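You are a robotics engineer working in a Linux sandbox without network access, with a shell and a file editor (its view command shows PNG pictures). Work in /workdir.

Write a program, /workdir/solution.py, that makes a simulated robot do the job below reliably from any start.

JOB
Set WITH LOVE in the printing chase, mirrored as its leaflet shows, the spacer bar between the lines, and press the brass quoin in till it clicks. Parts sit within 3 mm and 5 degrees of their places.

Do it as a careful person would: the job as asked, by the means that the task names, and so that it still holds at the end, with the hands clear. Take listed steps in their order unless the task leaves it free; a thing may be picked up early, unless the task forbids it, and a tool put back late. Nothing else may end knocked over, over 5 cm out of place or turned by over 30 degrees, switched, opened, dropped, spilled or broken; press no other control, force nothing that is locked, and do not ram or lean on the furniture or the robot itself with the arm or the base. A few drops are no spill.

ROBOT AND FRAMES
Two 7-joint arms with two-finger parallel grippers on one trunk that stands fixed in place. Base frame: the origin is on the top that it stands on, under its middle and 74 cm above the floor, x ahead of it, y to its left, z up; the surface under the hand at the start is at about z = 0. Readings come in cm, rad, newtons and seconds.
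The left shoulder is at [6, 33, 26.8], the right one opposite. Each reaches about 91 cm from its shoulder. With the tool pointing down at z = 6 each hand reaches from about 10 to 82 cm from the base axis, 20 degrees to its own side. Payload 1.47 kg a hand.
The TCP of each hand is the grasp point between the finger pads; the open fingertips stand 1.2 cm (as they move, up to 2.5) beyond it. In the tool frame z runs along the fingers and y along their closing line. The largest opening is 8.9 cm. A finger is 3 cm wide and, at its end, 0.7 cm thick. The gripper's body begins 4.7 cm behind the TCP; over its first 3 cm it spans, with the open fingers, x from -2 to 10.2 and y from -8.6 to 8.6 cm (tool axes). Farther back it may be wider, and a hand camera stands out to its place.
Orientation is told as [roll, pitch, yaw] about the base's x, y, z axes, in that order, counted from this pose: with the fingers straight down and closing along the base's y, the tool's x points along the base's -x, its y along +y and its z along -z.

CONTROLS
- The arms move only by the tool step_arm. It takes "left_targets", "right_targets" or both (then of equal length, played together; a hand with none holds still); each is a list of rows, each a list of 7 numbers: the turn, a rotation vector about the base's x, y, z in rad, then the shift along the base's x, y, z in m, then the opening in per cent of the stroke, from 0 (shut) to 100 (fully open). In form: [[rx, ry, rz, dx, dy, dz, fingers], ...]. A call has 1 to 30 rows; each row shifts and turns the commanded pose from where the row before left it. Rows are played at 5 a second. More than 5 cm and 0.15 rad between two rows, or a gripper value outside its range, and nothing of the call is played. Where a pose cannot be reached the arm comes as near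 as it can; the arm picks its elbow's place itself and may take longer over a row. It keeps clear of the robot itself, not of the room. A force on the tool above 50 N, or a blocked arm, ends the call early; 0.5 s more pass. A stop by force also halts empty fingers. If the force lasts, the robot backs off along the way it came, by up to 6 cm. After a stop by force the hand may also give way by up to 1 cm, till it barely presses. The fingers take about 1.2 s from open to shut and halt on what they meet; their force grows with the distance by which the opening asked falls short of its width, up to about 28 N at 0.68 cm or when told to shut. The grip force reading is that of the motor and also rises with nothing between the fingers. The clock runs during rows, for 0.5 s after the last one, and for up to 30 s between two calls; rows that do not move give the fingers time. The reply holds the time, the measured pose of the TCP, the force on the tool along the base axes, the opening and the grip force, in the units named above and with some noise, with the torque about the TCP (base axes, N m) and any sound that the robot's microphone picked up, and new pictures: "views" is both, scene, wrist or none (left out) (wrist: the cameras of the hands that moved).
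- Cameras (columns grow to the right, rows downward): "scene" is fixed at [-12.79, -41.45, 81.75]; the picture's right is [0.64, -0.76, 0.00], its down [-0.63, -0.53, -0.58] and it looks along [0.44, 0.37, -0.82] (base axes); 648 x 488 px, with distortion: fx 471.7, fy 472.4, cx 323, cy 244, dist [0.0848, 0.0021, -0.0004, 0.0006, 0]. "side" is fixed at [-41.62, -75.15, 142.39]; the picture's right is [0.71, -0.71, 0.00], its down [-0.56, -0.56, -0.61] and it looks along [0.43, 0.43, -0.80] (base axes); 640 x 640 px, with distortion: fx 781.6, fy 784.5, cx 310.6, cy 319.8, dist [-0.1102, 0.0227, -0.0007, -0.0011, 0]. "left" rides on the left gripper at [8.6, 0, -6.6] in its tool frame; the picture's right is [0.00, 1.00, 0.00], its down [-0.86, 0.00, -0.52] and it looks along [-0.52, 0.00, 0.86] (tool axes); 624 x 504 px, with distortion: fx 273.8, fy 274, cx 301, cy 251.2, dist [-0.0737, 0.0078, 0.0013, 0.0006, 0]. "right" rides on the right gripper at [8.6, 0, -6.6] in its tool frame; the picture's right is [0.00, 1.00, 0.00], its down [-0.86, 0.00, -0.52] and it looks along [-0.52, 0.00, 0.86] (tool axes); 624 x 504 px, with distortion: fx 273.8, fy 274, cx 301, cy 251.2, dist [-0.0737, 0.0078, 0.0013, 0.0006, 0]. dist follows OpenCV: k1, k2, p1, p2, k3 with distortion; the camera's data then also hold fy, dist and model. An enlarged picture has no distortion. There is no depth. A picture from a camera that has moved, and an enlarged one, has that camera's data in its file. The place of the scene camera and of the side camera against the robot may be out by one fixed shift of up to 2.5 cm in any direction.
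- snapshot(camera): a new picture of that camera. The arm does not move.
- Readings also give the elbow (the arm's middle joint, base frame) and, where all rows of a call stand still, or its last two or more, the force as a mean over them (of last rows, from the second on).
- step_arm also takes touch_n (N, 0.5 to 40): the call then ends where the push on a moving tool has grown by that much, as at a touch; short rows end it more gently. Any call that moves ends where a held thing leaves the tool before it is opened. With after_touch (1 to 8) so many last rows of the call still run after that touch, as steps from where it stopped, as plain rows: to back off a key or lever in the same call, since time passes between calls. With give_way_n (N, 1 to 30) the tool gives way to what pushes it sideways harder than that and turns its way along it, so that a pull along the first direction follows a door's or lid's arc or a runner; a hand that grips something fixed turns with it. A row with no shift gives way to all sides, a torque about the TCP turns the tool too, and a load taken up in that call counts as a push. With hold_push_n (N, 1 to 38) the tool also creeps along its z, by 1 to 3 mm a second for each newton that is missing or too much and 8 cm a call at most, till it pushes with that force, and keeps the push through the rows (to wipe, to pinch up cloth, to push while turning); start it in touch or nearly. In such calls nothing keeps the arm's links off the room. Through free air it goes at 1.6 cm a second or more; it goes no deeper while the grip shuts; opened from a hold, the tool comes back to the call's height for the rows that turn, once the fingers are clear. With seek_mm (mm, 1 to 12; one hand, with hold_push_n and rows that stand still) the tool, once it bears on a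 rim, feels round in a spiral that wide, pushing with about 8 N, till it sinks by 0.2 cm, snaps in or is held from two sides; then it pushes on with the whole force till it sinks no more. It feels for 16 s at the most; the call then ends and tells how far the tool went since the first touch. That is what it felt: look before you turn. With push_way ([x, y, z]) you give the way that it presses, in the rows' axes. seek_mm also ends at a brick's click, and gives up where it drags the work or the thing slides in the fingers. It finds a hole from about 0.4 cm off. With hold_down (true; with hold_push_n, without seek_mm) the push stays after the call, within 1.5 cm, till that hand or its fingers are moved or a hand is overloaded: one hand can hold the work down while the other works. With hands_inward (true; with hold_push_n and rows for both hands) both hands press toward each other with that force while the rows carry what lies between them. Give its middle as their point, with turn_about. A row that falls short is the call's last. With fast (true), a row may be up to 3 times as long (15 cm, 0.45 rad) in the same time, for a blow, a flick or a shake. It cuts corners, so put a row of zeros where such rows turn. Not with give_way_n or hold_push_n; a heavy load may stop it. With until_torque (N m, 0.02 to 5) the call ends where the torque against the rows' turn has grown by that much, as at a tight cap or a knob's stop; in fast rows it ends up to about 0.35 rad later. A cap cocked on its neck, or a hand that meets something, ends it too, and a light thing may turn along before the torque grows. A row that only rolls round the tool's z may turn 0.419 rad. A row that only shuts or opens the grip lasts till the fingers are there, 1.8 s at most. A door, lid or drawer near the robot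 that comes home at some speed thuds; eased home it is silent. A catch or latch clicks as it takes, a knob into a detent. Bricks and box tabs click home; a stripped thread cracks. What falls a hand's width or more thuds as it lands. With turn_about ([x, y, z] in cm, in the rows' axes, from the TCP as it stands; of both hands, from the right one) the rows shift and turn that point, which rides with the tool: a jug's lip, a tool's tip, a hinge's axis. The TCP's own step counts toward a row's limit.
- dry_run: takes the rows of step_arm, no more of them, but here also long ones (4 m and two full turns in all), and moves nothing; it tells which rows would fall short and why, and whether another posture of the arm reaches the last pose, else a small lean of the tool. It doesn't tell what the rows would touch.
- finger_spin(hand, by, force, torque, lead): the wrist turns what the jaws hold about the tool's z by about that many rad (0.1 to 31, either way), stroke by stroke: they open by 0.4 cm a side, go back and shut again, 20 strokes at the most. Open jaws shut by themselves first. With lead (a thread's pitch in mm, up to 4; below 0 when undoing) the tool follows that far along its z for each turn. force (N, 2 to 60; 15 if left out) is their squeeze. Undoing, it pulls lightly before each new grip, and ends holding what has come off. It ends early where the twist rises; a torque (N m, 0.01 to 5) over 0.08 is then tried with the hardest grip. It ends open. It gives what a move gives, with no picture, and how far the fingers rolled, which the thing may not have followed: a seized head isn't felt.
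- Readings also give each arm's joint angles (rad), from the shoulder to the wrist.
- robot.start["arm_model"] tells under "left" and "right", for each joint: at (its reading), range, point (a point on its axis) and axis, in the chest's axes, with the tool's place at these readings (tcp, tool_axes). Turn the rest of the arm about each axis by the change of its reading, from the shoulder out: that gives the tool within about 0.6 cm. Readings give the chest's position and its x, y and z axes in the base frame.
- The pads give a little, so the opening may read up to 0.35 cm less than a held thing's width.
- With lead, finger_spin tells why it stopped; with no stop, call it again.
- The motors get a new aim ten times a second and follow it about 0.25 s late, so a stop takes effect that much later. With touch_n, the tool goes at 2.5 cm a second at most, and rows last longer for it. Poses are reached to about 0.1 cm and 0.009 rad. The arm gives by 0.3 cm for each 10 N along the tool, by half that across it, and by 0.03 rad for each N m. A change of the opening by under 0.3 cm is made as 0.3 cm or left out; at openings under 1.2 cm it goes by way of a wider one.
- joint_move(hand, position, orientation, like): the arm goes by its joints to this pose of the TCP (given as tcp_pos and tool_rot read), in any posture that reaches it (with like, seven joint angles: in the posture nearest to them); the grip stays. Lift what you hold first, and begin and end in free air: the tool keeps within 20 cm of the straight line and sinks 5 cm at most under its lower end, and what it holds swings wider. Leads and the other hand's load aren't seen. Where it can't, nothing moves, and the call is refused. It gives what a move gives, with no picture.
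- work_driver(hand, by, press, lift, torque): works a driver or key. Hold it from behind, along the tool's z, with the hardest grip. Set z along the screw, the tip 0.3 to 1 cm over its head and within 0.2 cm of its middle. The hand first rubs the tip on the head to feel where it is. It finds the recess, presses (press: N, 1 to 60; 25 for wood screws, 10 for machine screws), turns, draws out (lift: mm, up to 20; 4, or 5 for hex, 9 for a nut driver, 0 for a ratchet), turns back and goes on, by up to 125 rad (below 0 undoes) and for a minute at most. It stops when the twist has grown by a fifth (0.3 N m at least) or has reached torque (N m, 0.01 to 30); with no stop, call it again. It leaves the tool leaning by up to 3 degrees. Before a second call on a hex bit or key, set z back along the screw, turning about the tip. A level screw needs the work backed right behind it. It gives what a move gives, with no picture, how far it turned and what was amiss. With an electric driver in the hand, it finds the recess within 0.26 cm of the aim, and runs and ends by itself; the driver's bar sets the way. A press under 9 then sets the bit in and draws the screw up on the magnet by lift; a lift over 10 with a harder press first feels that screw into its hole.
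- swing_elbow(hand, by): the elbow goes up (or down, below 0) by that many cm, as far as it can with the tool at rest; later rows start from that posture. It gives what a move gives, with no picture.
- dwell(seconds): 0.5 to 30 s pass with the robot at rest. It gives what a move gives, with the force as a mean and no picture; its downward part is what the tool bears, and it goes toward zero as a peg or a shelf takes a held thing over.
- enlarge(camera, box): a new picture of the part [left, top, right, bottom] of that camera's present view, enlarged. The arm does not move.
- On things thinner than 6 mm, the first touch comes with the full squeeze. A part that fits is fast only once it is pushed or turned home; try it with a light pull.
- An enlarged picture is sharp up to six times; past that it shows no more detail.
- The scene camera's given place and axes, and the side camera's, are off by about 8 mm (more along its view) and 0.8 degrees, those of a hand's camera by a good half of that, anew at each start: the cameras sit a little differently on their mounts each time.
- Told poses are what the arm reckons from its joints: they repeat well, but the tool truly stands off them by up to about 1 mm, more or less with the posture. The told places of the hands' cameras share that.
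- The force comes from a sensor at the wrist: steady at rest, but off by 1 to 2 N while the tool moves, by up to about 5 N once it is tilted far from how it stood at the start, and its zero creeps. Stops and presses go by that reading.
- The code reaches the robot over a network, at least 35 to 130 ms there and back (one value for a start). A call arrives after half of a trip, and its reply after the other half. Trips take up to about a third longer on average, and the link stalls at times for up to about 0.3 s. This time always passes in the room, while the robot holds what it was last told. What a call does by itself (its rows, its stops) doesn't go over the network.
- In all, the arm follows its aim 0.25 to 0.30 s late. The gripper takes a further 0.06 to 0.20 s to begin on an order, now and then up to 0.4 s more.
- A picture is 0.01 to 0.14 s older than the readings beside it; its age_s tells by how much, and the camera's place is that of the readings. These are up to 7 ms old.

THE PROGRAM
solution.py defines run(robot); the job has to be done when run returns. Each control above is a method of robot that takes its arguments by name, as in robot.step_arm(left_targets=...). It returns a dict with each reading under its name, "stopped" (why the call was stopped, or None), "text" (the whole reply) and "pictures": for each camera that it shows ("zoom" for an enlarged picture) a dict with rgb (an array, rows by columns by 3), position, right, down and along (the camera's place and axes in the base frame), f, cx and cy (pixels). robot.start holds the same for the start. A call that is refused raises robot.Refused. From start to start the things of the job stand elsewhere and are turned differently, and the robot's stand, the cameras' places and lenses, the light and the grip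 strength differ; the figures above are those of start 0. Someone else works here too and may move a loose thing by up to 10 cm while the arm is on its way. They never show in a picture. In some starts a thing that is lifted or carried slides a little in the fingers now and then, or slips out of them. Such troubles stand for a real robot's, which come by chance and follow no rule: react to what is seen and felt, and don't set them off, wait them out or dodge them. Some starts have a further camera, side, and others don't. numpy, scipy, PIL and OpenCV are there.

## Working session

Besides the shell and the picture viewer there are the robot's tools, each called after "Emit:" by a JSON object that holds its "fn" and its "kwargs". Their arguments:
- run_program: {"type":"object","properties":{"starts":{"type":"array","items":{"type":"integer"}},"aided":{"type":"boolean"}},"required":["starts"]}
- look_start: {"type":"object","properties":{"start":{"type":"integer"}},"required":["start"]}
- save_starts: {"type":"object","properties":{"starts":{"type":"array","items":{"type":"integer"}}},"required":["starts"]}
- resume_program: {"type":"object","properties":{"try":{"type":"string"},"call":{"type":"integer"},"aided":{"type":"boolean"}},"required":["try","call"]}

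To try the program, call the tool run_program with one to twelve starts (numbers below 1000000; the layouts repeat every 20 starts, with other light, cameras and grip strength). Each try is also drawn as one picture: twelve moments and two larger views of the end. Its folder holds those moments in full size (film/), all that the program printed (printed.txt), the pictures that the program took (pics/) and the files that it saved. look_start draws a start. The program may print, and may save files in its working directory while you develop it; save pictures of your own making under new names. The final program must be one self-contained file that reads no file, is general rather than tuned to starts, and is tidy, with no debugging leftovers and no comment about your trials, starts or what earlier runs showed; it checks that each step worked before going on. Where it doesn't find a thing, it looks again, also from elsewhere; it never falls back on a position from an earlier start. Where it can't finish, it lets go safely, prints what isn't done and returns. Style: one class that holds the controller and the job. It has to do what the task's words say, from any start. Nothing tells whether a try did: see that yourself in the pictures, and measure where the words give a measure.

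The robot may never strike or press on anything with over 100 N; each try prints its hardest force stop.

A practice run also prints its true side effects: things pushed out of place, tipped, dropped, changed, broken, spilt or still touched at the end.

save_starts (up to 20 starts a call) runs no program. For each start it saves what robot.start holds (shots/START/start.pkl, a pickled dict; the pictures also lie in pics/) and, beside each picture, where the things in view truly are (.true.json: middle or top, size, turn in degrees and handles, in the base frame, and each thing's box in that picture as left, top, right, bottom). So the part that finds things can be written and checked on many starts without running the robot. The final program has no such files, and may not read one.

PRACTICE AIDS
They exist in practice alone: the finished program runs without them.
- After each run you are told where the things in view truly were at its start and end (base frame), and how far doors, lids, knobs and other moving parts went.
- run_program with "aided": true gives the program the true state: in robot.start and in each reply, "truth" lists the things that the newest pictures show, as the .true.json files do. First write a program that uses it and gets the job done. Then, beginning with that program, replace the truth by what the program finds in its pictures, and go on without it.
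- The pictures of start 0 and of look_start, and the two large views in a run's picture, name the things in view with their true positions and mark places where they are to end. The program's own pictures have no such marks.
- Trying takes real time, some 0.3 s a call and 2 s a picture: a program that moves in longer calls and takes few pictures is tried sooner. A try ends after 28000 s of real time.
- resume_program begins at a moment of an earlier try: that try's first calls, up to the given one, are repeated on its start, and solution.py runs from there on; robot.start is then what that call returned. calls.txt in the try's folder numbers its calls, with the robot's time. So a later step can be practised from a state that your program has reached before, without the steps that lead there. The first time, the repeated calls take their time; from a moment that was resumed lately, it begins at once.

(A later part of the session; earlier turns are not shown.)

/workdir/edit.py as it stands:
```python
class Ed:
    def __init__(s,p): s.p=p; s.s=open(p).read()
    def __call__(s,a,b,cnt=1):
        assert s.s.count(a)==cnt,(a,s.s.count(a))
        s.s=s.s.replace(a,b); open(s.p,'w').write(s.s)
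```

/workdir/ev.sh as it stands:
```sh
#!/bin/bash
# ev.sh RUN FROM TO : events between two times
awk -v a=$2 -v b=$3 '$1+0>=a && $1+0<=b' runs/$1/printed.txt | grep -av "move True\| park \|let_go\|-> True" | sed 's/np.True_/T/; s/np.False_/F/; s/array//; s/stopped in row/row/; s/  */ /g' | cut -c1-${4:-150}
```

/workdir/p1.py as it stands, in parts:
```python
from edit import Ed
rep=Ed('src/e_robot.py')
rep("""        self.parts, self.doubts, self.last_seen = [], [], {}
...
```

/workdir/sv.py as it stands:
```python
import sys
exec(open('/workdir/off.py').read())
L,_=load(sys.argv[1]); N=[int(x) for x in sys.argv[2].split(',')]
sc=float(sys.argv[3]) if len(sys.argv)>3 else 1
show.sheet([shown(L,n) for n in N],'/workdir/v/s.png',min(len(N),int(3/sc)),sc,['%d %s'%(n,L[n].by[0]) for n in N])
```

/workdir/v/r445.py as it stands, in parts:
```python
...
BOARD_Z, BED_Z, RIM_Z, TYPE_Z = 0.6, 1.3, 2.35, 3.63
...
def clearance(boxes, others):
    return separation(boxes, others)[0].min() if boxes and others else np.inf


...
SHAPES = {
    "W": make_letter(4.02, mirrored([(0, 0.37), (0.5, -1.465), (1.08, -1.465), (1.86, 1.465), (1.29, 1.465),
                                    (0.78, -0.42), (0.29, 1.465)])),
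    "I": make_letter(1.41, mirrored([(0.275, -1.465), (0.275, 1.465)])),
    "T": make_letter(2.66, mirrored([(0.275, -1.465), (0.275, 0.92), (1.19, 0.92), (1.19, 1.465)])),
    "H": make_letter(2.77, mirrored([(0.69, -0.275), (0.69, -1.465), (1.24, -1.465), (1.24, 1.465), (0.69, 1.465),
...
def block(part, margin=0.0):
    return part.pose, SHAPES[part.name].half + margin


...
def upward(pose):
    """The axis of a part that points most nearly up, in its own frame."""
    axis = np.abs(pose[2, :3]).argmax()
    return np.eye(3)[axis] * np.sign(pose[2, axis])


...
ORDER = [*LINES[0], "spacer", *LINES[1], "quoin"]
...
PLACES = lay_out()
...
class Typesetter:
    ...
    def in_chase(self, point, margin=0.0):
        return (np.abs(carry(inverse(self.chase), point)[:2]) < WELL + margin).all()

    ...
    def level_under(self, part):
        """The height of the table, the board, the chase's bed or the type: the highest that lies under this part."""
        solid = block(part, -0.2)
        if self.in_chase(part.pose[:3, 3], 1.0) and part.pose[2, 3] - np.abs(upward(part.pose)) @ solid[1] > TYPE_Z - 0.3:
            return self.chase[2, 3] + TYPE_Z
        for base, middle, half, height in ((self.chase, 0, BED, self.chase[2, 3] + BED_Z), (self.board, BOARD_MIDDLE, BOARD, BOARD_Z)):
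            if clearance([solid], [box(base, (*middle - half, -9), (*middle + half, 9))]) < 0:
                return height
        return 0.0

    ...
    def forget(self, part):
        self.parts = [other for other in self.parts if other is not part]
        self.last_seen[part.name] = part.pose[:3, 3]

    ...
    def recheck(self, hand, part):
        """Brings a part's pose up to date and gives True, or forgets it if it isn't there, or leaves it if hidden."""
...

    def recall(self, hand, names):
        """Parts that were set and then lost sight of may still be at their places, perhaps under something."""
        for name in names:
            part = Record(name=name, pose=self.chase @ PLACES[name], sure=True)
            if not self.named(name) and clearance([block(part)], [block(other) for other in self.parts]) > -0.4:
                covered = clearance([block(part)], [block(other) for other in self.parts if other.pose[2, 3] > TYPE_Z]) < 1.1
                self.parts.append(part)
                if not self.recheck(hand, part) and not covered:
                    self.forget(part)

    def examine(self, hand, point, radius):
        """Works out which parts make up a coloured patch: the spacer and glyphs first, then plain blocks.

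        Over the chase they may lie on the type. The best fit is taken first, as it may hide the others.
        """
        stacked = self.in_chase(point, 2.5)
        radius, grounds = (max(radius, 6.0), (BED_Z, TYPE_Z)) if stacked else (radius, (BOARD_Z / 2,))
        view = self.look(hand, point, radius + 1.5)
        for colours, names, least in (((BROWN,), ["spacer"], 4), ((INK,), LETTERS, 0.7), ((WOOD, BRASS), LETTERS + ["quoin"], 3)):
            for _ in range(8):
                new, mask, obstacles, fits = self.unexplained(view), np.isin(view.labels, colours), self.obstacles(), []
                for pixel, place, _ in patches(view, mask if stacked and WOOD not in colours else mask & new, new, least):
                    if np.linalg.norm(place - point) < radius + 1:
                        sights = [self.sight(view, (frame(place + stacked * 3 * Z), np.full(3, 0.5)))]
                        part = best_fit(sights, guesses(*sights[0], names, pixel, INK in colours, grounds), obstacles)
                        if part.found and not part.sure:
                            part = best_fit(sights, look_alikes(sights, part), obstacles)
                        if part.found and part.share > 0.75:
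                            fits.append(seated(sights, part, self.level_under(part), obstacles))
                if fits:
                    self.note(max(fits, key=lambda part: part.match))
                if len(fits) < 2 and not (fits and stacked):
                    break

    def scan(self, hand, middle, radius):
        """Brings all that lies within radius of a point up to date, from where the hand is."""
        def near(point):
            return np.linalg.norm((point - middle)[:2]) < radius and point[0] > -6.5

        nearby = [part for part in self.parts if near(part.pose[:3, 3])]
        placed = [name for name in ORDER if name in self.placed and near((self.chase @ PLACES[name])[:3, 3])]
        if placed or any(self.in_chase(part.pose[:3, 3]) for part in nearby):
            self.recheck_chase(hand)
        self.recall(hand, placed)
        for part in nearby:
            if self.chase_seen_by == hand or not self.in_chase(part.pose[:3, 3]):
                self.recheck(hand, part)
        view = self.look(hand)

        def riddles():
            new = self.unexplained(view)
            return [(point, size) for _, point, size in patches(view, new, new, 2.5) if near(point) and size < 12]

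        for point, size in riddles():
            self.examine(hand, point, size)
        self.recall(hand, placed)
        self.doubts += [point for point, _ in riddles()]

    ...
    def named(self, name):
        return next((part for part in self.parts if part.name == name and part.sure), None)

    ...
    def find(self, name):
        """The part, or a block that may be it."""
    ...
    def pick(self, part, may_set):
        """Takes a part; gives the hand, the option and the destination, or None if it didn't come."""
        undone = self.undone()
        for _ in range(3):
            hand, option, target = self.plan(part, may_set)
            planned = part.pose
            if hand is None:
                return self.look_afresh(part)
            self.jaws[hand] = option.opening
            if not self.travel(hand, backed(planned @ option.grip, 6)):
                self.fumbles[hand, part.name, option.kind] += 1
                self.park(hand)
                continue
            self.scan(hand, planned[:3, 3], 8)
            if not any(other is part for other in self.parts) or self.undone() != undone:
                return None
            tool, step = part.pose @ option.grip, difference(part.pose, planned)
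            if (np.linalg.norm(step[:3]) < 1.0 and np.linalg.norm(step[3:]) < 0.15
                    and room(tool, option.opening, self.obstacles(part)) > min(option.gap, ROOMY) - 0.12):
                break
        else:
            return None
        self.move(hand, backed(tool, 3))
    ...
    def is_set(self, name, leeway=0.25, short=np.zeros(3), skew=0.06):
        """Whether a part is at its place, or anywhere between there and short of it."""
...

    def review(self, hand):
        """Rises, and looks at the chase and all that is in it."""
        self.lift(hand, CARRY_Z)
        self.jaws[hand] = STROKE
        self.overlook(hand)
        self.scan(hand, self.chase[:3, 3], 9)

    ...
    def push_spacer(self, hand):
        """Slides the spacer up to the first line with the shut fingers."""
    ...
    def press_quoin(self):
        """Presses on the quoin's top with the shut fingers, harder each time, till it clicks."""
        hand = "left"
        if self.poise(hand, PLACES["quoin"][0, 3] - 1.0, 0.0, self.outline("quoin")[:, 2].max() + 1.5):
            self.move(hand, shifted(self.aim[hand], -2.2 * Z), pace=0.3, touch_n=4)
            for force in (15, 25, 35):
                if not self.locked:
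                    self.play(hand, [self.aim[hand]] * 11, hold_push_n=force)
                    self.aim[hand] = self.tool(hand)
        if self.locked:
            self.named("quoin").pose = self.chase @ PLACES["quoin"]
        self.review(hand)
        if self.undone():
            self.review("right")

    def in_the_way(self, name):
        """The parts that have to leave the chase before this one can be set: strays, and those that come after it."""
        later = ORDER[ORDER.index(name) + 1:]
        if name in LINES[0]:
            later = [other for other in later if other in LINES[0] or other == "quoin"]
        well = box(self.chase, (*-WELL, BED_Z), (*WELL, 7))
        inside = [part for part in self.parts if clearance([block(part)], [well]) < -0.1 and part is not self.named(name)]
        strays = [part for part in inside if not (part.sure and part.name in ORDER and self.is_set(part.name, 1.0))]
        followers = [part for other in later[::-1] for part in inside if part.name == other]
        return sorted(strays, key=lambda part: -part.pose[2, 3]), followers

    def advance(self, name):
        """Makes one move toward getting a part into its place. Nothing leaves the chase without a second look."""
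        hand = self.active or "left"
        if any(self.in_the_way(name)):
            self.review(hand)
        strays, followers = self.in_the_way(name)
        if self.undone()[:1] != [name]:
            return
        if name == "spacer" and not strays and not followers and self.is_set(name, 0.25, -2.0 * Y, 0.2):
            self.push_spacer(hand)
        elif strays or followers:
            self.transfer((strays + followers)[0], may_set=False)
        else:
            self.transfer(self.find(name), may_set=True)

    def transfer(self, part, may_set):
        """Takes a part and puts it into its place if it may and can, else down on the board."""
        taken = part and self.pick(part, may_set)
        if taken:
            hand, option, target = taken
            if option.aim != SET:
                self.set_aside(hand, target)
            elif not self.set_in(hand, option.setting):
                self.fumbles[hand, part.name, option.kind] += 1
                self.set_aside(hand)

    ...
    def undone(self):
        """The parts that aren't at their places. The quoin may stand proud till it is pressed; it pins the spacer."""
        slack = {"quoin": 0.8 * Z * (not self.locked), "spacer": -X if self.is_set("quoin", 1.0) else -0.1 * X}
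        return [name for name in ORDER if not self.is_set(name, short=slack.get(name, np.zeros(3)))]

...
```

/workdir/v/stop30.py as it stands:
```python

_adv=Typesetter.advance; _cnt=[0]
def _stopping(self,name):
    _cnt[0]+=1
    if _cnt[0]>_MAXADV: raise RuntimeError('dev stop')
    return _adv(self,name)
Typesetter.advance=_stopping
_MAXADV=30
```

Emit:
{"fn": "resume_program", "kwargs": {"try": "023_start456", "call": 1142, "aided": true}}

```text
start 456: the program ran to its end; ended at 1643 s after 93 calls; force stops 0; side effects: none; picture: runs/029_start456/film.png
truly, at the start (base frame, cm): wooden w letter middle [31.0, 39.3, 1.8], turned -75.0 degrees; wooden i letter middle [31.0, -11.0, 1.8], turned -161.0 degrees; wooden t letter middle [24.0, -20.2, 1.8], turned 79.0 degrees; wooden h letter middle [19.0, 29.0, 1.8], turned 90.0 degrees; wooden l letter middle [3.9, -21.8, 1.2], turned -67.0 degrees; wooden o letter middle [13.8, 11.9, 1.5], turned -83.0 degrees; wooden v letter middle [25.0, -15.4, 1.8], turned -176.0 degrees; wooden e letter middle [35.4, 4.1, 1.8], turned -113.0 degrees; brown spacer bar middle [35.0, -14.0, 1.3], turned -90.0 degrees; brass spring quoin middle [35.0, 30.0, 1.6], turned 0.0 degrees; greeting leaflet middle [53.0, 14.6, 13.3], turned -87.0 degrees; iron printing chase middle [25.0, 8.0, 1.5], turned -90.0 degrees; type project board middle [27.0, 8.0, 0.3], turned -90.0 degrees; wooden u letter middle [20.0, -14.3, 1.8], turned -88.0 degrees
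truly, at the end (base frame, cm): wooden w letter middle [27.5, 3.8, 2.5], turned -90.0 degrees; wooden i letter middle [27.4, 6.5, 2.5], turned -90.0 degrees; wooden t letter middle [27.4, 8.5, 2.5], turned -90.0 degrees; wooden h letter middle [27.4, 11.2, 2.5], turned -90.0 degrees; wooden l letter middle [22.6, 2.9, 2.5], turned -90.0 degrees; wooden o letter middle [22.6, 5.6, 2.5], turned -90.0 degrees; wooden v letter middle [22.6, 8.6, 2.5], turned -90.0 degrees; wooden e letter middle [22.6, 11.3, 2.5], turned -90.0 degrees; brown spacer bar middle [25.0, 7.2, 2.0], turned -90.0 degrees; brass spring quoin middle [25.0, 13.4, 2.3], turned -90.0 degrees; tea towel middle [34.5, -63.6, 1.6], its own corners [[32.0, -56.3, 0.1], [21.7, -65.9, 0.1], [46.2, -68.9, 0.4], [39.3, -52.0, 0.2]], 28% lying open; wooden y letter middle [20.0, 37.1, 1.8], turned -89.0 degrees; sealed card blank case middle [54.0, 81.0, 4.7], turned -93.0 degrees
```

```bash
cd /workdir && for r in 027_start440 028_start445 029_start456; do echo == $r; ./ev.sh $r 0 3100 150 | grep -av "recheck #[0-9]* [A-Za-z]* off\| chase #\|DRY\|overlook\|move False row [0-9]* (" | head -30; done
```

```text
== 027_start440
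1363.3 advance quoin
1363.3 survey [25.09 -1.99 0. ] 35 28 0.00
1366.8 recheck #2 LOST <W [27.49 -6.16 2.41] yaw -90.0 tilt 0.0>
1366.8 recheck #8 LOST <O [22.63 -4.32 2.41] yaw -90.0 tilt 0.1>
1366.8 note #12 <quoin? [23.44 -4.01 4.58] yaw -98.4 tilt 0.0> share 0.76
1366.8 inspect <quoin? [23.44 -4.01 4.58] yaw -98.4 tilt 0.0>
1419.2 note #18 <quoin [23.71 -4.05 4.58] yaw 81.5 tilt 0.0> share 0.91
1419.2 plan <quoin [23.71 -4.05 4.58] yaw 81.5 tilt 0.0> (right, <aim3 open 8.9 gap 0.52 grip [ 1.17 -0. 1.84]>, [25. 3.5 2.24] yaw 90.0 tilt 0.2)
1435.1 advance quoin
1435.1 plan <quoin [23.83 -4.07 4.64] yaw 82.1 tilt 0.0> (right, <aim3 open 8.9 gap 0.52 grip [-1.17 0. 1.84]>, [25.13 3.47 2.3 ] yaw -89.9 tilt 0.2)
1450.4 advance quoin
1450.4 plan <quoin [23.87 -4.01 4.61] yaw 81.6 tilt 0.0> (right, <aim3 open 8.9 gap 0.52 grip [-1.17 0. 1.84]>, [25.13 3.46 2.27] yaw -89.9 tilt 0.1)
1460.8 advance T
1460.8 review right
1473.6 recheck #88 LOST <W [27.58 -6.14 2.44] yaw -90.2 tilt 0.2>
1473.6 note #92 <V [27.69 -6.42 3.02] yaw -93.0 tilt 18.2> share 0.76
1473.6 advance W
1473.6 review right
1484.7 note #105 <V [22.86 -1.82 5.51] yaw -87.4 tilt 41.6> share 0.86
1484.7 advance V
1484.7 review right
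1495.1 plan <quoin [23.84 -3.98 4.61] yaw 81.6 tilt 0.4> (right, <aim0 open 8.9 gap 0.52 grip [0. 0. 1.19]>, [ 28.12 -20.99 1.6 ] yaw -90.0 tilt 0.0)
1516.8 recheck #129 LOST <V [22.89 -1.84 5.49] yaw -87.6 tilt 40.8>
1516.8 advance quoin
1516.8 plan <quoin [23.84 -3.94 4.54] yaw 81.0 tilt 1.1> (right, <aim3 open 8.9 gap 0.52 grip [-1.17 0. 1.84]>, [25.11 3.42 2.3 ] yaw -89.9 tilt 0.2)
1522.1 advance T
1522.1 review right
1534.4 advance quoin
1534.4 plan <quoin [23.81 -3.99 4.61] yaw 81.8 tilt 0.0> (right, <aim3 open 8.9 gap 0.52 grip [-1.17 0. 1.84]>, [25.12 3.46 2.27] yaw -89.9 tilt 0.2)
1556.4 advance T
== 028_start445
1219.3 advance quoin
1219.3 survey [30. 3.02 0. ] 35 28 0.00
1222.8 recheck #3 LOST <I [32.33 1.57 2.42] yaw -89.9 tilt 0.2>
1222.8 recheck #5 LOST <spacer [29.93 2.24 1.94] yaw 90.0 tilt 0.1>
1222.8 recheck #7 LOST <O [27.47 0.69 2.4 ] yaw 90.6 tilt 0.2>
1222.8 note #12 <quoin [30.99 1.58 5.19] yaw 90.4 tilt 15.9> share 1.00
1222.8 plan <quoin [30.99 1.58 5.19] yaw 90.4 tilt 15.9> (left, <aim3 open 8.9 gap 0.52 grip [ 1.17 -0. 1.84]>, [29.89 8.48 2.25] yaw 90.1 tilt 0.1)
1235.5 advance V
1235.5 review left
1245.6 advance quoin
1245.6 plan <quoin [30.95 1.55 4.6 ] yaw 89.9 tilt 0.0> (left, <aim3 open 8.9 gap 0.52 grip [ 1.17 -0. 1.84]>, [29.91 8.43 2.28] yaw 90.0 tilt 0.1)
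1251.4 advance T
1251.4 review left
1258.4 advance V
1258.4 review left
1265.2 advance quoin
1265.2 plan <quoin [30.93 1.55 4.6 ] yaw 90.0 tilt 0.0> (left, <aim3 open 8.9 gap 0.52 grip [ 1.17 -0. 1.84]>, [29.9 8.45 2.27] yaw 90.0 tilt 0.2)
1270.9 advance T
1270.9 review left
1277.9 advance quoin
1277.9 plan <quoin [30.92 1.55 4.62] yaw 89.9 tilt 0.0> (left, <aim3 open 8.9 gap 0.52 grip [ 1.17 -0. 1.84]>, [29.88 8.44 2.29] yaw 90.0 tilt 0.1)
1284.1 advance T
1284.1 review left
1291.5 advance quoin
1291.5 plan <quoin [30.93 1.55 4.61] yaw 89.9 tilt 0.0> (left, <aim3 open 8.9 gap 0.52 grip [ 1.17 -0. 1.84]>, [29.9 8.44 2.29] yaw 90.0 tilt 0.1)
1296.8 advance V
1296.8 review left
1303.5 plan <quoin [30.96 1.55 4.63] yaw 90.0 tilt 0.0> (left, <aim0 open 3.0 gap 0.60 grip [0. 0. 2.1]>, [32.96 22.02 1.6 ] yaw 180.0 tilt 0.0)
1320.3 advance quoin
1320.3 plan <quoin [30.95 1.57 4.6 ] yaw 90.3 tilt 0.0> (left, <aim3 open 8.9 gap 0.52 grip [ 1.17 -0. 1.84]>, [29.88 8.46 2.24] yaw 90.0 tilt 0.2)
== 029_start456
1538.9 advance quoin
1538.9 inspect <quoin? [28. 26.89 4.53] yaw -180.0 tilt 90.0>
1543.3 note #0 <quoin [28.02 26.85 4.53] yaw -180.0 tilt 90.0> share 1.00
1543.3 plan <quoin [28.02 26.85 4.53] yaw -180.0 tilt 90.0> (left, <aim2 open 3.0 gap 0.62 grip [ 0. -1.42 1.95]>, [28. 26.95 1.6 ] yaw 180.0 tilt 0.0
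1557.8 held #3 True (T, ([ 0.03, 0.23, -0.07, -1.78, 0.05, -0.43])) open 1.4
1557.8 set_aside left [28. 26.95 1.6 ] yaw 180.0 tilt 0.0
1563.2 held #4 True (T, ([ 0.01, -0.63, -2.14, 29.23, -0.13, 0.22])) open 1.4
1573.5 advance quoin
1573.5 plan <quoin [28.04 27.2 2.93] yaw 179.5 tilt 13.2> (left, <aim3 open 8.9 gap 0.52 grip [ 1.17 -0. 1.84]>, [25.08 13.49 2.29] yaw 90.1 tilt 0.1)
1580.3 recheck #7 LOST <quoin [28.04 27.2 2.93] yaw 179.5 tilt 13.2>
1580.3 note #9 <quoin [28.04 26.86 1.6 ] yaw 179.4 tilt 0.0> share 1.00
1580.3 advance quoin
1580.3 plan <quoin [28.04 26.86 1.6 ] yaw 179.4 tilt 0.0> (left, <aim3 open 8.9 gap 0.52 grip [ 1.17 -0. 1.84]>, [25.08 13.49 2.29] yaw 90.1 tilt 0.1)
1592.9 held #12 True (T, ([-0.08, 0.08, -0.06, -0.41, -0.42, 0.22])) open 7.88
1592.9 set_in left [0. 0. 0.] yaw 180.0 tilt 0.0
1597.7 held #13 True (T, ([-0.05, -0.01, -0.06, 0.5 , 3.1 , -0.48])) open 7.88
1616.2 press_quoin
1626.0 PUSH 15 [25.13, 14.44, 5.74] [-1.9, 5.6, 15.1] snap
1628.6 review left
WITH LOVE is set and the quoin is locked.
cpu 13 views 33
 
```

```bash
cd /workdir && python - <<'E'
from edit import Ed
rep=Ed('src/e_robot.py')
s=rep.s
a=s.index("    def recall(self"); b=s.index("    def examine(self")
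rep(s[a:b],'''    def on_type(self, part):
        return self.in_chase(part.pose[:3, 3], 1.0) and part.pose[2, 3] > TYPE_Z + 0.3

    def covered(self, name):
        """Whether a part that was set can't be judged, as something lies on the type over it."""
        tops = [block(part) for part in self.parts if self.on_type(part)]
        if name not in self.placed or self.named(name) and not self.is_set(name, 1.0, skew=0.5):
            return False
        return clearance([(self.chase @ PLACES[name], SHAPES[name].half)], tops) < 2.0

    def recall(self, hand, names):
        """Parts that were set and then lost sight of may still be at their places; covered ones are taken on trust."""
        for name in names:
            part = Record(name=name, pose=self.chase @ PLACES[name], sure=True)
            if self.named(name) and self.covered(name):
                self.named(name).pose = part.pose
            elif not self.named(name) and clearance([block(part)], [block(other) for other in self.parts]) > -0.4:
                self.parts.append(part)
                if not self.covered(name) and not self.recheck(hand, part):
                    self.forget(part)

''')
rep("""            if self.chase_seen_by == hand or not self.in_chase(part.pose[:3, 3]):
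                self.recheck(hand, part)
""","""            trusted = self.chase_seen_by != hand or part.sure and self.covered(part.name)
            if not (trusted and self.in_chase(part.pose[:3, 3])):
                self.recheck(hand, part)
""")
rep("""        for point, size in riddles():
            self.examine(hand, point, size)
        self.recall(hand, placed)
""","""        for point, size in riddles():
            self.examine(hand, point, size)
        self.recall(hand, placed)
""")
rep("""        if self.in_chase(part.pose[:3, 3], 1.0) and part.pose[2, 3] - np.abs(upward(part.pose)) @ solid[1] > TYPE_Z - 0.3:""",
"""        if self.on_type(part) and part.pose[2, 3] - np.abs(upward(part.pose)) @ solid[1] > TYPE_Z - 0.3:""")
rep("""        undone = self.undone()
        for _ in range(3):""","""        pending = self.undone()[:1]
        for _ in range(3):""")
rep("""or self.undone() != undone:""","""or self.belongs(part) and self.undone()[:1] != pending:""")
rep("""    def review(self, hand):""","""    def belongs(self, part):
        return part.sure and part.name in ORDER and self.is_set(part.name, 1.0)

    def review(self, hand):""")
rep("""        inside = [part for part in self.parts if clearance([block(part)], [well]) < -0.1 and part is not self.named(name)]
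        strays = [part for part in inside if not (part.sure and part.name in ORDER and self.is_set(part.name, 1.0))]
        followers = [part for other in later[::-1] for part in inside if part.name == other]
        return sorted(strays, key=lambda part: -part.pose[2, 3]), followers
""","""        inside = [part for part in self.parts if clearance([block(part)], [well]) < -0.1]
        strays = [part for part in inside if self.on_type(part) or not self.belongs(part) and part is not self.named(name)]
        followers = [part for other in later[::-1] for part in inside if part.name == other]
        return sorted(strays, key=lambda part: -part.pose[2, 3]) + followers
""")
s=rep.s
a=s.index("    def advance(self"); b=s.index("    def transfer(self")
rep(s[a:b],'''    def advance(self, name):
        """Makes one move toward getting a part into its place. The chase is looked over before and after it is cleared."""
        if self.in_the_way(name):
            self.review()
            if self.undone()[:1] == [name] and self.in_the_way(name):
                self.transfer(self.in_the_way(name)[0], may_set=False)
                if not self.in_the_way(name):
                    self.review()
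        elif name == "spacer" and self.is_set(name, 0.25, -2.0 * Y, 0.2):
            self.push_spacer(self.active or "left")
        else:
            self.transfer(self.find(name), may_set=True)

''')
rep('''    def review(self, hand):
        """Rises, and looks at the chase and all that is in it."""
''','''    def review(self, hand=None):
        """Rises, and looks at the chase and all that is in it."""
        hand = hand or self.active or "left"
''')
rep('''        """Presses on the quoin's top with the shut fingers, harder each time, till it clicks."""
        hand = "left"
''','''        """Proofreads, then presses on the quoin's top with the shut fingers, harder each time, till it clicks."""
        hand = "left"
        self.review(hand)
        if self.undone():
            return
''')
E
grep -n "def review" -A8 src/e_robot.py; python mkresume.py 023_start445 1219.3 v/stop30.py; cp solution.py v/r445.py; python mkresume.py 023_start440 1363.3 v/stop30.py
```

```text
701:    def review(self, hand=None):
702-        """Rises, and looks at the chase and all that is in it."""
703-        hand = hand or self.active or "left"
704-        self.lift(hand, CARRY_Z)
705-        self.jaws[hand] = STROKE
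706-        self.overlook(hand)
707-        self.scan(hand, self.chase[:3, 3], 9)
708-
709-    def poise(self, hand, x, y, z):
call 992
call 987
```

Emit:
{"fn": "resume_program", "kwargs": {"try": "023_start440", "call": 987, "aided": true}}

```text
start 440: the program ran to its end; ended at 1556 s after 174 calls; force stops 0; side effects: none; picture: runs/030_start440/film.png
truly, at the start (base frame, cm): wooden w letter middle [32.3, 29.5, 1.8], turned -99.0 degrees; wooden i letter middle [35.4, -4.1, 1.8], turned 27.0 degrees; wooden t letter middle [14.6, -10.9, 1.7], turned 157.0 degrees; wooden h letter middle [38.9, 24.5, 1.8], turned -11.0 degrees; wooden l letter middle [14.6, -24.0, 1.7], turned 129.0 degrees; wooden o letter middle [14.4, -0.5, 1.7], turned 130.0 degrees; wooden v letter middle [38.7, -25.4, 1.8], turned -89.0 degrees; wooden e letter middle [41.2, 12.7, 1.2], turned -95.0 degrees; brown spacer bar middle [35.0, -24.0, 1.3], turned -90.0 degrees; brass spring quoin middle [35.0, 20.0, 1.6], turned 0.0 degrees; greeting leaflet middle [55.7, 1.3, 13.3], turned -87.0 degrees; iron printing chase middle [25.0, -2.0, 1.5], turned -90.0 degrees; type project board middle [27.0, -2.0, 0.3], turned -90.0 degrees; tea towel middle [34.5, -73.6, 1.6], its own corners [[32.0, -66.3, 0.1], [21.7, -75.9, 0.1], [46.2, -78.9, 0.4], [39.3, -62.0, 0.2]], 28% lying open; wooden u letter middle [20.0, -24.3, 1.8], turned -88.0 degrees; wooden y letter middle [20.0, 27.1, 1.8], turned -89.0 degrees
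truly, at the end (base frame, cm): wooden w letter middle [27.5, -6.2, 2.5], turned -90.0 degrees; wooden i letter middle [27.5, -3.5, 2.5], turned -90.0 degrees; wooden t letter middle [27.5, -1.5, 2.5], turned -90.0 degrees; wooden h letter middle [27.5, 1.2, 2.5], turned 90.0 degrees; wooden l letter middle [22.7, -7.0, 2.5], turned -90.0 degrees; wooden o letter middle [22.7, -4.4, 2.5], turned -90.0 degrees; wooden v letter middle [22.7, -1.4, 2.5], turned -90.0 degrees; wooden e letter middle [22.7, 1.4, 2.5], turned -90.0 degrees; brown spacer bar middle [25.1, -2.8, 2.0], turned -90.0 degrees; brass spring quoin middle [25.0, 3.4, 2.3], turned 89.0 degrees; tea towel middle [34.5, -73.6, 1.6], its own corners [[32.0, -66.3, 0.1], [21.7, -75.9, 0.1], [46.2, -78.9, 0.4], [39.3, -62.0, 0.2]], 28% lying open; sealed card blank case middle [54.0, 71.0, 4.7], turned -93.0 degrees; wooden y letter middle [20.0, 27.1, 1.8], turned -89.0 degrees; wooden u letter middle [20.0, -24.2, 1.8], turned -88.0 degrees
```

```bash
cd /workdir && cp v/r445.py solution.py
```

```text
(no output)
```

Emit:
{"fn": "resume_program", "kwargs": {"try": "023_start445", "call": 992, "aided": true}}

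```text
start 445: the program ran to its end; ended at 1905 s after 586 calls; force stops 0; side effects: none; picture: runs/031_start445/film.png
truly, at the start (base frame, cm): wooden w letter middle [38.3, 39.4, 1.2], turned 173.0 degrees; wooden i letter middle [32.5, -15.9, 1.8], turned -92.0 degrees; wooden t letter middle [31.9, -9.4, 1.8], turned -54.0 degrees; wooden h letter middle [25.0, 25.3, 1.8], turned -87.0 degrees; wooden l letter middle [4.3, -17.6, 1.2], turned -26.0 degrees; wooden o letter middle [16.5, 20.8, 1.2], turned -73.0 degrees; wooden v letter middle [29.7, -27.2, 1.8], turned 172.0 degrees; wooden e letter middle [40.9, 14.2, 1.8], turned -20.0 degrees; brown spacer bar middle [40.0, -19.0, 1.3], turned -90.0 degrees; brass spring quoin middle [40.0, 25.0, 1.6], turned 0.0 degrees; greeting leaflet middle [59.6, 6.8, 13.3], turned -84.0 degrees; iron printing chase middle [30.0, 3.0, 1.5], turned -90.0 degrees; type project board middle [32.0, 3.0, 0.3], turned -90.0 degrees; wooden u letter middle [25.0, -19.3, 1.8], turned -88.0 degrees; wooden y letter middle [25.0, 32.1, 1.8], turned -89.0 degrees; tea towel middle [39.5, -68.6, 1.6], its own corners [[37.0, -61.3, 0.1], [26.7, -70.9, 0.1], [51.2, -73.9, 0.4], [44.3, -57.0, 0.2]], 28% lying open
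truly, at the end (base frame, cm): wooden w letter middle [32.5, -1.2, 2.5], turned -90.0 degrees; wooden i letter middle [32.5, 1.5, 2.5], turned 90.0 degrees; wooden t letter middle [32.5, 3.5, 2.5], turned -90.0 degrees; wooden h letter middle [32.5, 6.2, 2.5], turned 90.0 degrees; wooden l letter middle [27.6, -2.1, 2.5], turned -90.0 degrees; wooden o letter middle [27.6, 0.6, 2.5], turned 90.0 degrees; wooden v letter middle [27.6, 3.6, 2.5], turned -90.0 degrees; wooden e letter middle [27.6, 6.3, 2.5], turned -90.0 degrees; brown spacer bar middle [30.1, 2.2, 2.0], turned -90.0 degrees; brass spring quoin middle [30.0, 8.4, 2.3], turned -90.0 degrees; tea towel middle [39.5, -68.6, 1.6], its own corners [[37.0, -61.3, 0.1], [26.7, -70.9, 0.1], [51.2, -73.9, 0.4], [44.3, -57.0, 0.2]], 28% lying open; wooden y letter middle [25.0, 32.1, 1.8], turned -89.0 degrees; sealed card blank case middle [59.0, 76.0, 4.7], turned -93.0 degrees; wooden u letter middle [25.0, -19.3, 1.8], turned -88.0 degrees
```

```bash
cd /workdir && for r in 030_start440 031_start445; do echo == $r; ./ev.sh $r 0 3100 150 | grep -av "recheck #[0-9]* [A-Za-z]* off\| chase #\|DRY\|overlook\|move False row [0-9]* (" | head -32; done
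```

```text
== 030_start440
1363.3 advance quoin
1363.3 survey [25.09 -1.99 0. ] 35 28 0.00
1366.8 recheck #2 LOST <W [27.46 -6.17 2.41] yaw -89.9 tilt 0.0>
1366.8 recheck #8 LOST <O [22.59 -4.32 2.41] yaw -90.0 tilt 0.1>
1366.8 note #12 <quoin? [23.47 -4.03 4.58] yaw -98.4 tilt 0.1> share 0.75
1366.8 inspect <quoin? [23.47 -4.03 4.58] yaw -98.4 tilt 0.1>
1409.0 note #16 <quoin [23.71 -4.05 4.58] yaw 81.6 tilt 0.0> share 0.89
1409.0 plan <quoin [23.71 -4.05 4.58] yaw 81.6 tilt 0.0> (right, <aim3 open 8.9 gap 0.52 grip [ 1.17 -0. 1.84]>, [24.96 3.49 2.25] yaw 90.1 tilt 0.2)
1425.6 advance quoin
1425.6 review
1430.4 plan <quoin [23.89 -4.07 4.62] yaw 81.9 tilt 0.0> (right, <aim0 open 3.0 gap 0.59 grip [0. 0. 2.1]>, [ 28.12 -20.99 1.6 ] yaw 0.0 tilt 0.0)
1455.3 held #38 True (T, ([-0.03, 1.23, -0.31, -0.79, -0.02, 0.11])) open 1.41
1455.3 set_aside right [ 28.12 -20.99 1.6 ] yaw 0.0 tilt 0.0
1461.2 held #39 True (T, ([-0.02, -0.13, 0. , 2.78, -0.02, -0.07])) open 1.41
1471.3 review
1475.7 advance quoin
1475.7 plan <quoin [ 28.24 -21.14 1.6 ] yaw 0.1 tilt 0.0> (right, <aim3 open 8.9 gap 0.52 grip [-1.17 0. 1.84]>, [25.11 3.46 2.26] yaw -89.9 tilt 0.2)
1491.9 held #56 True (T, ([-0.01, -0.02, -0.03, 0.15, 1.32, 0.27])) open 7.92
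1491.9 set_in right [0. 0. 0.] yaw 0.0 tilt 0.0
1496.9 held #57 True (T, ([-0.11, -0.03, -0.09, -0.14, -4.21, -0.08])) open 7.92
1512.5 press_quoin
1512.5 review left
1541.3 PUSH 15 [25.06, 4.35, 5.75] [-1.3, 2.3, 11.9] snap
1543.9 review left
WITH LOVE is set and the quoin is locked.
cpu 46 views 90
 
== 031_start445
1219.3 advance quoin
1219.3 survey [30. 3.02 0. ] 35 28 0.00
1222.9 recheck #3 LOST <I [32.35 1.58 2.41] yaw -90.0 tilt 0.1>
1222.9 recheck #7 LOST <O [27.49 0.7 2.4 ] yaw 90.5 tilt 0.1>
1222.9 recheck #14 LOST <I [32.38 1.56 2.39] yaw -90.0 tilt 0.2>
1222.9 recheck #15 LOST <O [27.51 0.68 2.41] yaw -90.0 tilt 0.2>
1222.9 survey [29.96 23.02 0. ] 35 28 0.00
1239.7 recheck #22 LOST <spacer [29.94 2.22 2.02] yaw 89.9 tilt 0.3>
1239.7 survey [29.91 43.02 0. ] 35 28 0.00
1253.4 survey [ 30.04 -16.98 0. ] 35 28 0.00
1263.4 recheck #37 LOST <O [27.57 0.65 2.44] yaw -89.9 tilt 0.2>
1263.4 recheck #40 LOST <T [32.43 3.61 2.45] yaw -89.7 tilt 0.1>
1263.4 recheck #42 LOST <V [27.59 3.67 2.44] yaw -89.8 tilt 0.1>
1263.4 recheck #45 LOST <spacer [30.03 2.26 1.98] yaw -89.9 tilt 0.1>
1263.4 note #47 <quoin [31.02 1.57 4.61] yaw 90.3 tilt 0.0> share 0.99
1263.4 plan <quoin [31.02 1.57 4.61] yaw 90.3 tilt 0.0> (right, <aim3 open 8.9 gap 0.52 grip [ 1.17 -0. 1.84]>, [29.97 8.47 2.28] yaw 90.1 tilt 0.2)
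1288.7 held #53 True (T, ([-0.05, -0.02, 0.02, 0.08, -2.04, 0.27])) open 7.88
1288.7 set_in right [0. 0. 0.] yaw 180.0 tilt 0.0
1292.4 held #54 True (T, ([-0.04, 0. , -0.04, 0.23, 0.29, 0.15])) open 7.88
1311.1 press_quoin
1311.1 review left
1324.5 advance quoin
1324.5 plan <quoin [29.92 8.26 2.55] yaw 89.5 tilt 13.5> (left, <aim0 open 8.9 gap 0.13 grip [0.57 0. 2.2 ]>, [32.96 22.02 1.6 ] yaw 90.0 tilt 0.0)
1356.0 held #84 True (T, ([ 0.43, -0.13, -0.06, -0.69, 15.04, 0.3 ])) open 7.92
1356.0 set_aside left [32.96 22.02 1.6 ] yaw 90.0 tilt 0.0
1361.8 held #85 True (T, ([-0.01, -0.02, -0.01, -0.11, 0.2 , 0.07])) open 7.92
1372.6 advance spacer
1372.6 review
1377.2 plan <E [27.46 6.39 2.45] yaw -89.9 tilt 0.0> (left, <aim0 open 4.8 gap 0.10 grip [-0.55 0. 2.8 ]>, [32.97 16.02 1.77] yaw 90.0 tilt 0.0)
1413.7 held #109 True (T, ([0.09, 0.07, 0.01, 0.16, 1.69, 0.03])) open 3.19
1413.7 set_aside left [32.97 16.02 1.77] yaw 90.0 tilt 0.0
1420.7 held #110 True (T, ([-0.13, -0.23, 0.01, 0.11, -1.27, 0.1 ])) open 3.19
```

```bash
cd /workdir && ./ev.sh 031_start445 1263 1378 150 | grep -a "spacer\|quoin" | head -32; echo; grep -ah "recheck #[0-9]* spacer off" runs/020*/printed.txt | awk '{gsub(/[][]/," "); print $6,$7}' | tr '\n' ';'
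```

```text
1263.4 recheck #45 LOST <spacer [30.03 2.26 1.98] yaw -89.9 tilt 0.1>
1263.4 note #47 <quoin [31.02 1.57 4.61] yaw 90.3 tilt 0.0> share 0.99
1263.4 plan <quoin [31.02 1.57 4.61] yaw 90.3 tilt 0.0> (right, <aim3 open 8.9 gap 0.52 grip [ 1.17 -0. 1.84]>, [29.97 8.47 2.28] yaw 90.1 tilt 0.2)
1279.3 recheck #51 quoin off [6.89 1.04 2.33 0.1 0.08 0.1 ]
1311.1 recheck #59 quoin off [ 0.08 -0.07 0.01 0.05 0.14 -0.16]
1311.1 press_quoin
1324.5 recheck #69 spacer off [ 0.06 -0.03 -0. 0.1 0.03 0.17]
1324.5 recheck #72 quoin off [ 0.19 -0.02 0.25 0.77 -13.4 -0.4 ]
1324.5 advance quoin
1324.5 plan <quoin [29.92 8.26 2.55] yaw 89.5 tilt 13.5> (left, <aim0 open 8.9 gap 0.13 grip [0.57 0. 2.2 ]>, [32.96 22.02 1.6 ] yaw 90.0 tilt 0.0)
1345.5 recheck #79 spacer off [-0.54 -0.04 -0. 0.1 0.03 0.06]
1345.5 recheck #82 quoin off [ 0.11 -0.03 0.18 1.18 -11.55 -1.01]
1372.6 advance spacer
1377.2 recheck #96 spacer off [-0.83 -0.03 0. 0.1 0.05 0.09]

0.02 -1.63;0.01 0.04;0.01 0.04;0.01 0.04;0.05 0.01;0.03 -1.6;-0.01 0.03;-0.01 0.03;-0.01 0.03;0.04 0.02;0.01 -1.52;0.01 0.03;0.01 0.03;0.01 0.03;0.04 0.01;-0.11 -1.53;-0.09 0.04;-0.09 0.04;-0.09 0.04;0.04 -0.02;0.03 -1.54;0.01 0.05;0.01 0.05;0.01 0.05;0.04 -0.;0. -1.58;-0.06 0.02;-0.06 0.02;-0.06 0.02;0.05 -0.04;-0. -1.57;0.01 0.04;0.01 0.04;0.01 0.04;0.05 -0.03;0.01 -1.71;-0.01 0.03;-0.01 0.03;-0.01 0.03;0.06 -0.01;-0.13 -1.53;-0.17 0.04;-0.17 0.04;-0.17 0.04;-0.37 0.;-0.25 0.02;0.07 0.;0.02 -1.59;0. 0.03;0. 0.03;0. 0.03;0.04 0.01;
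```

```bash
cd /workdir && python sv.py 031_start445 69,72,79,96 1.3
```

```text
(no output)
```

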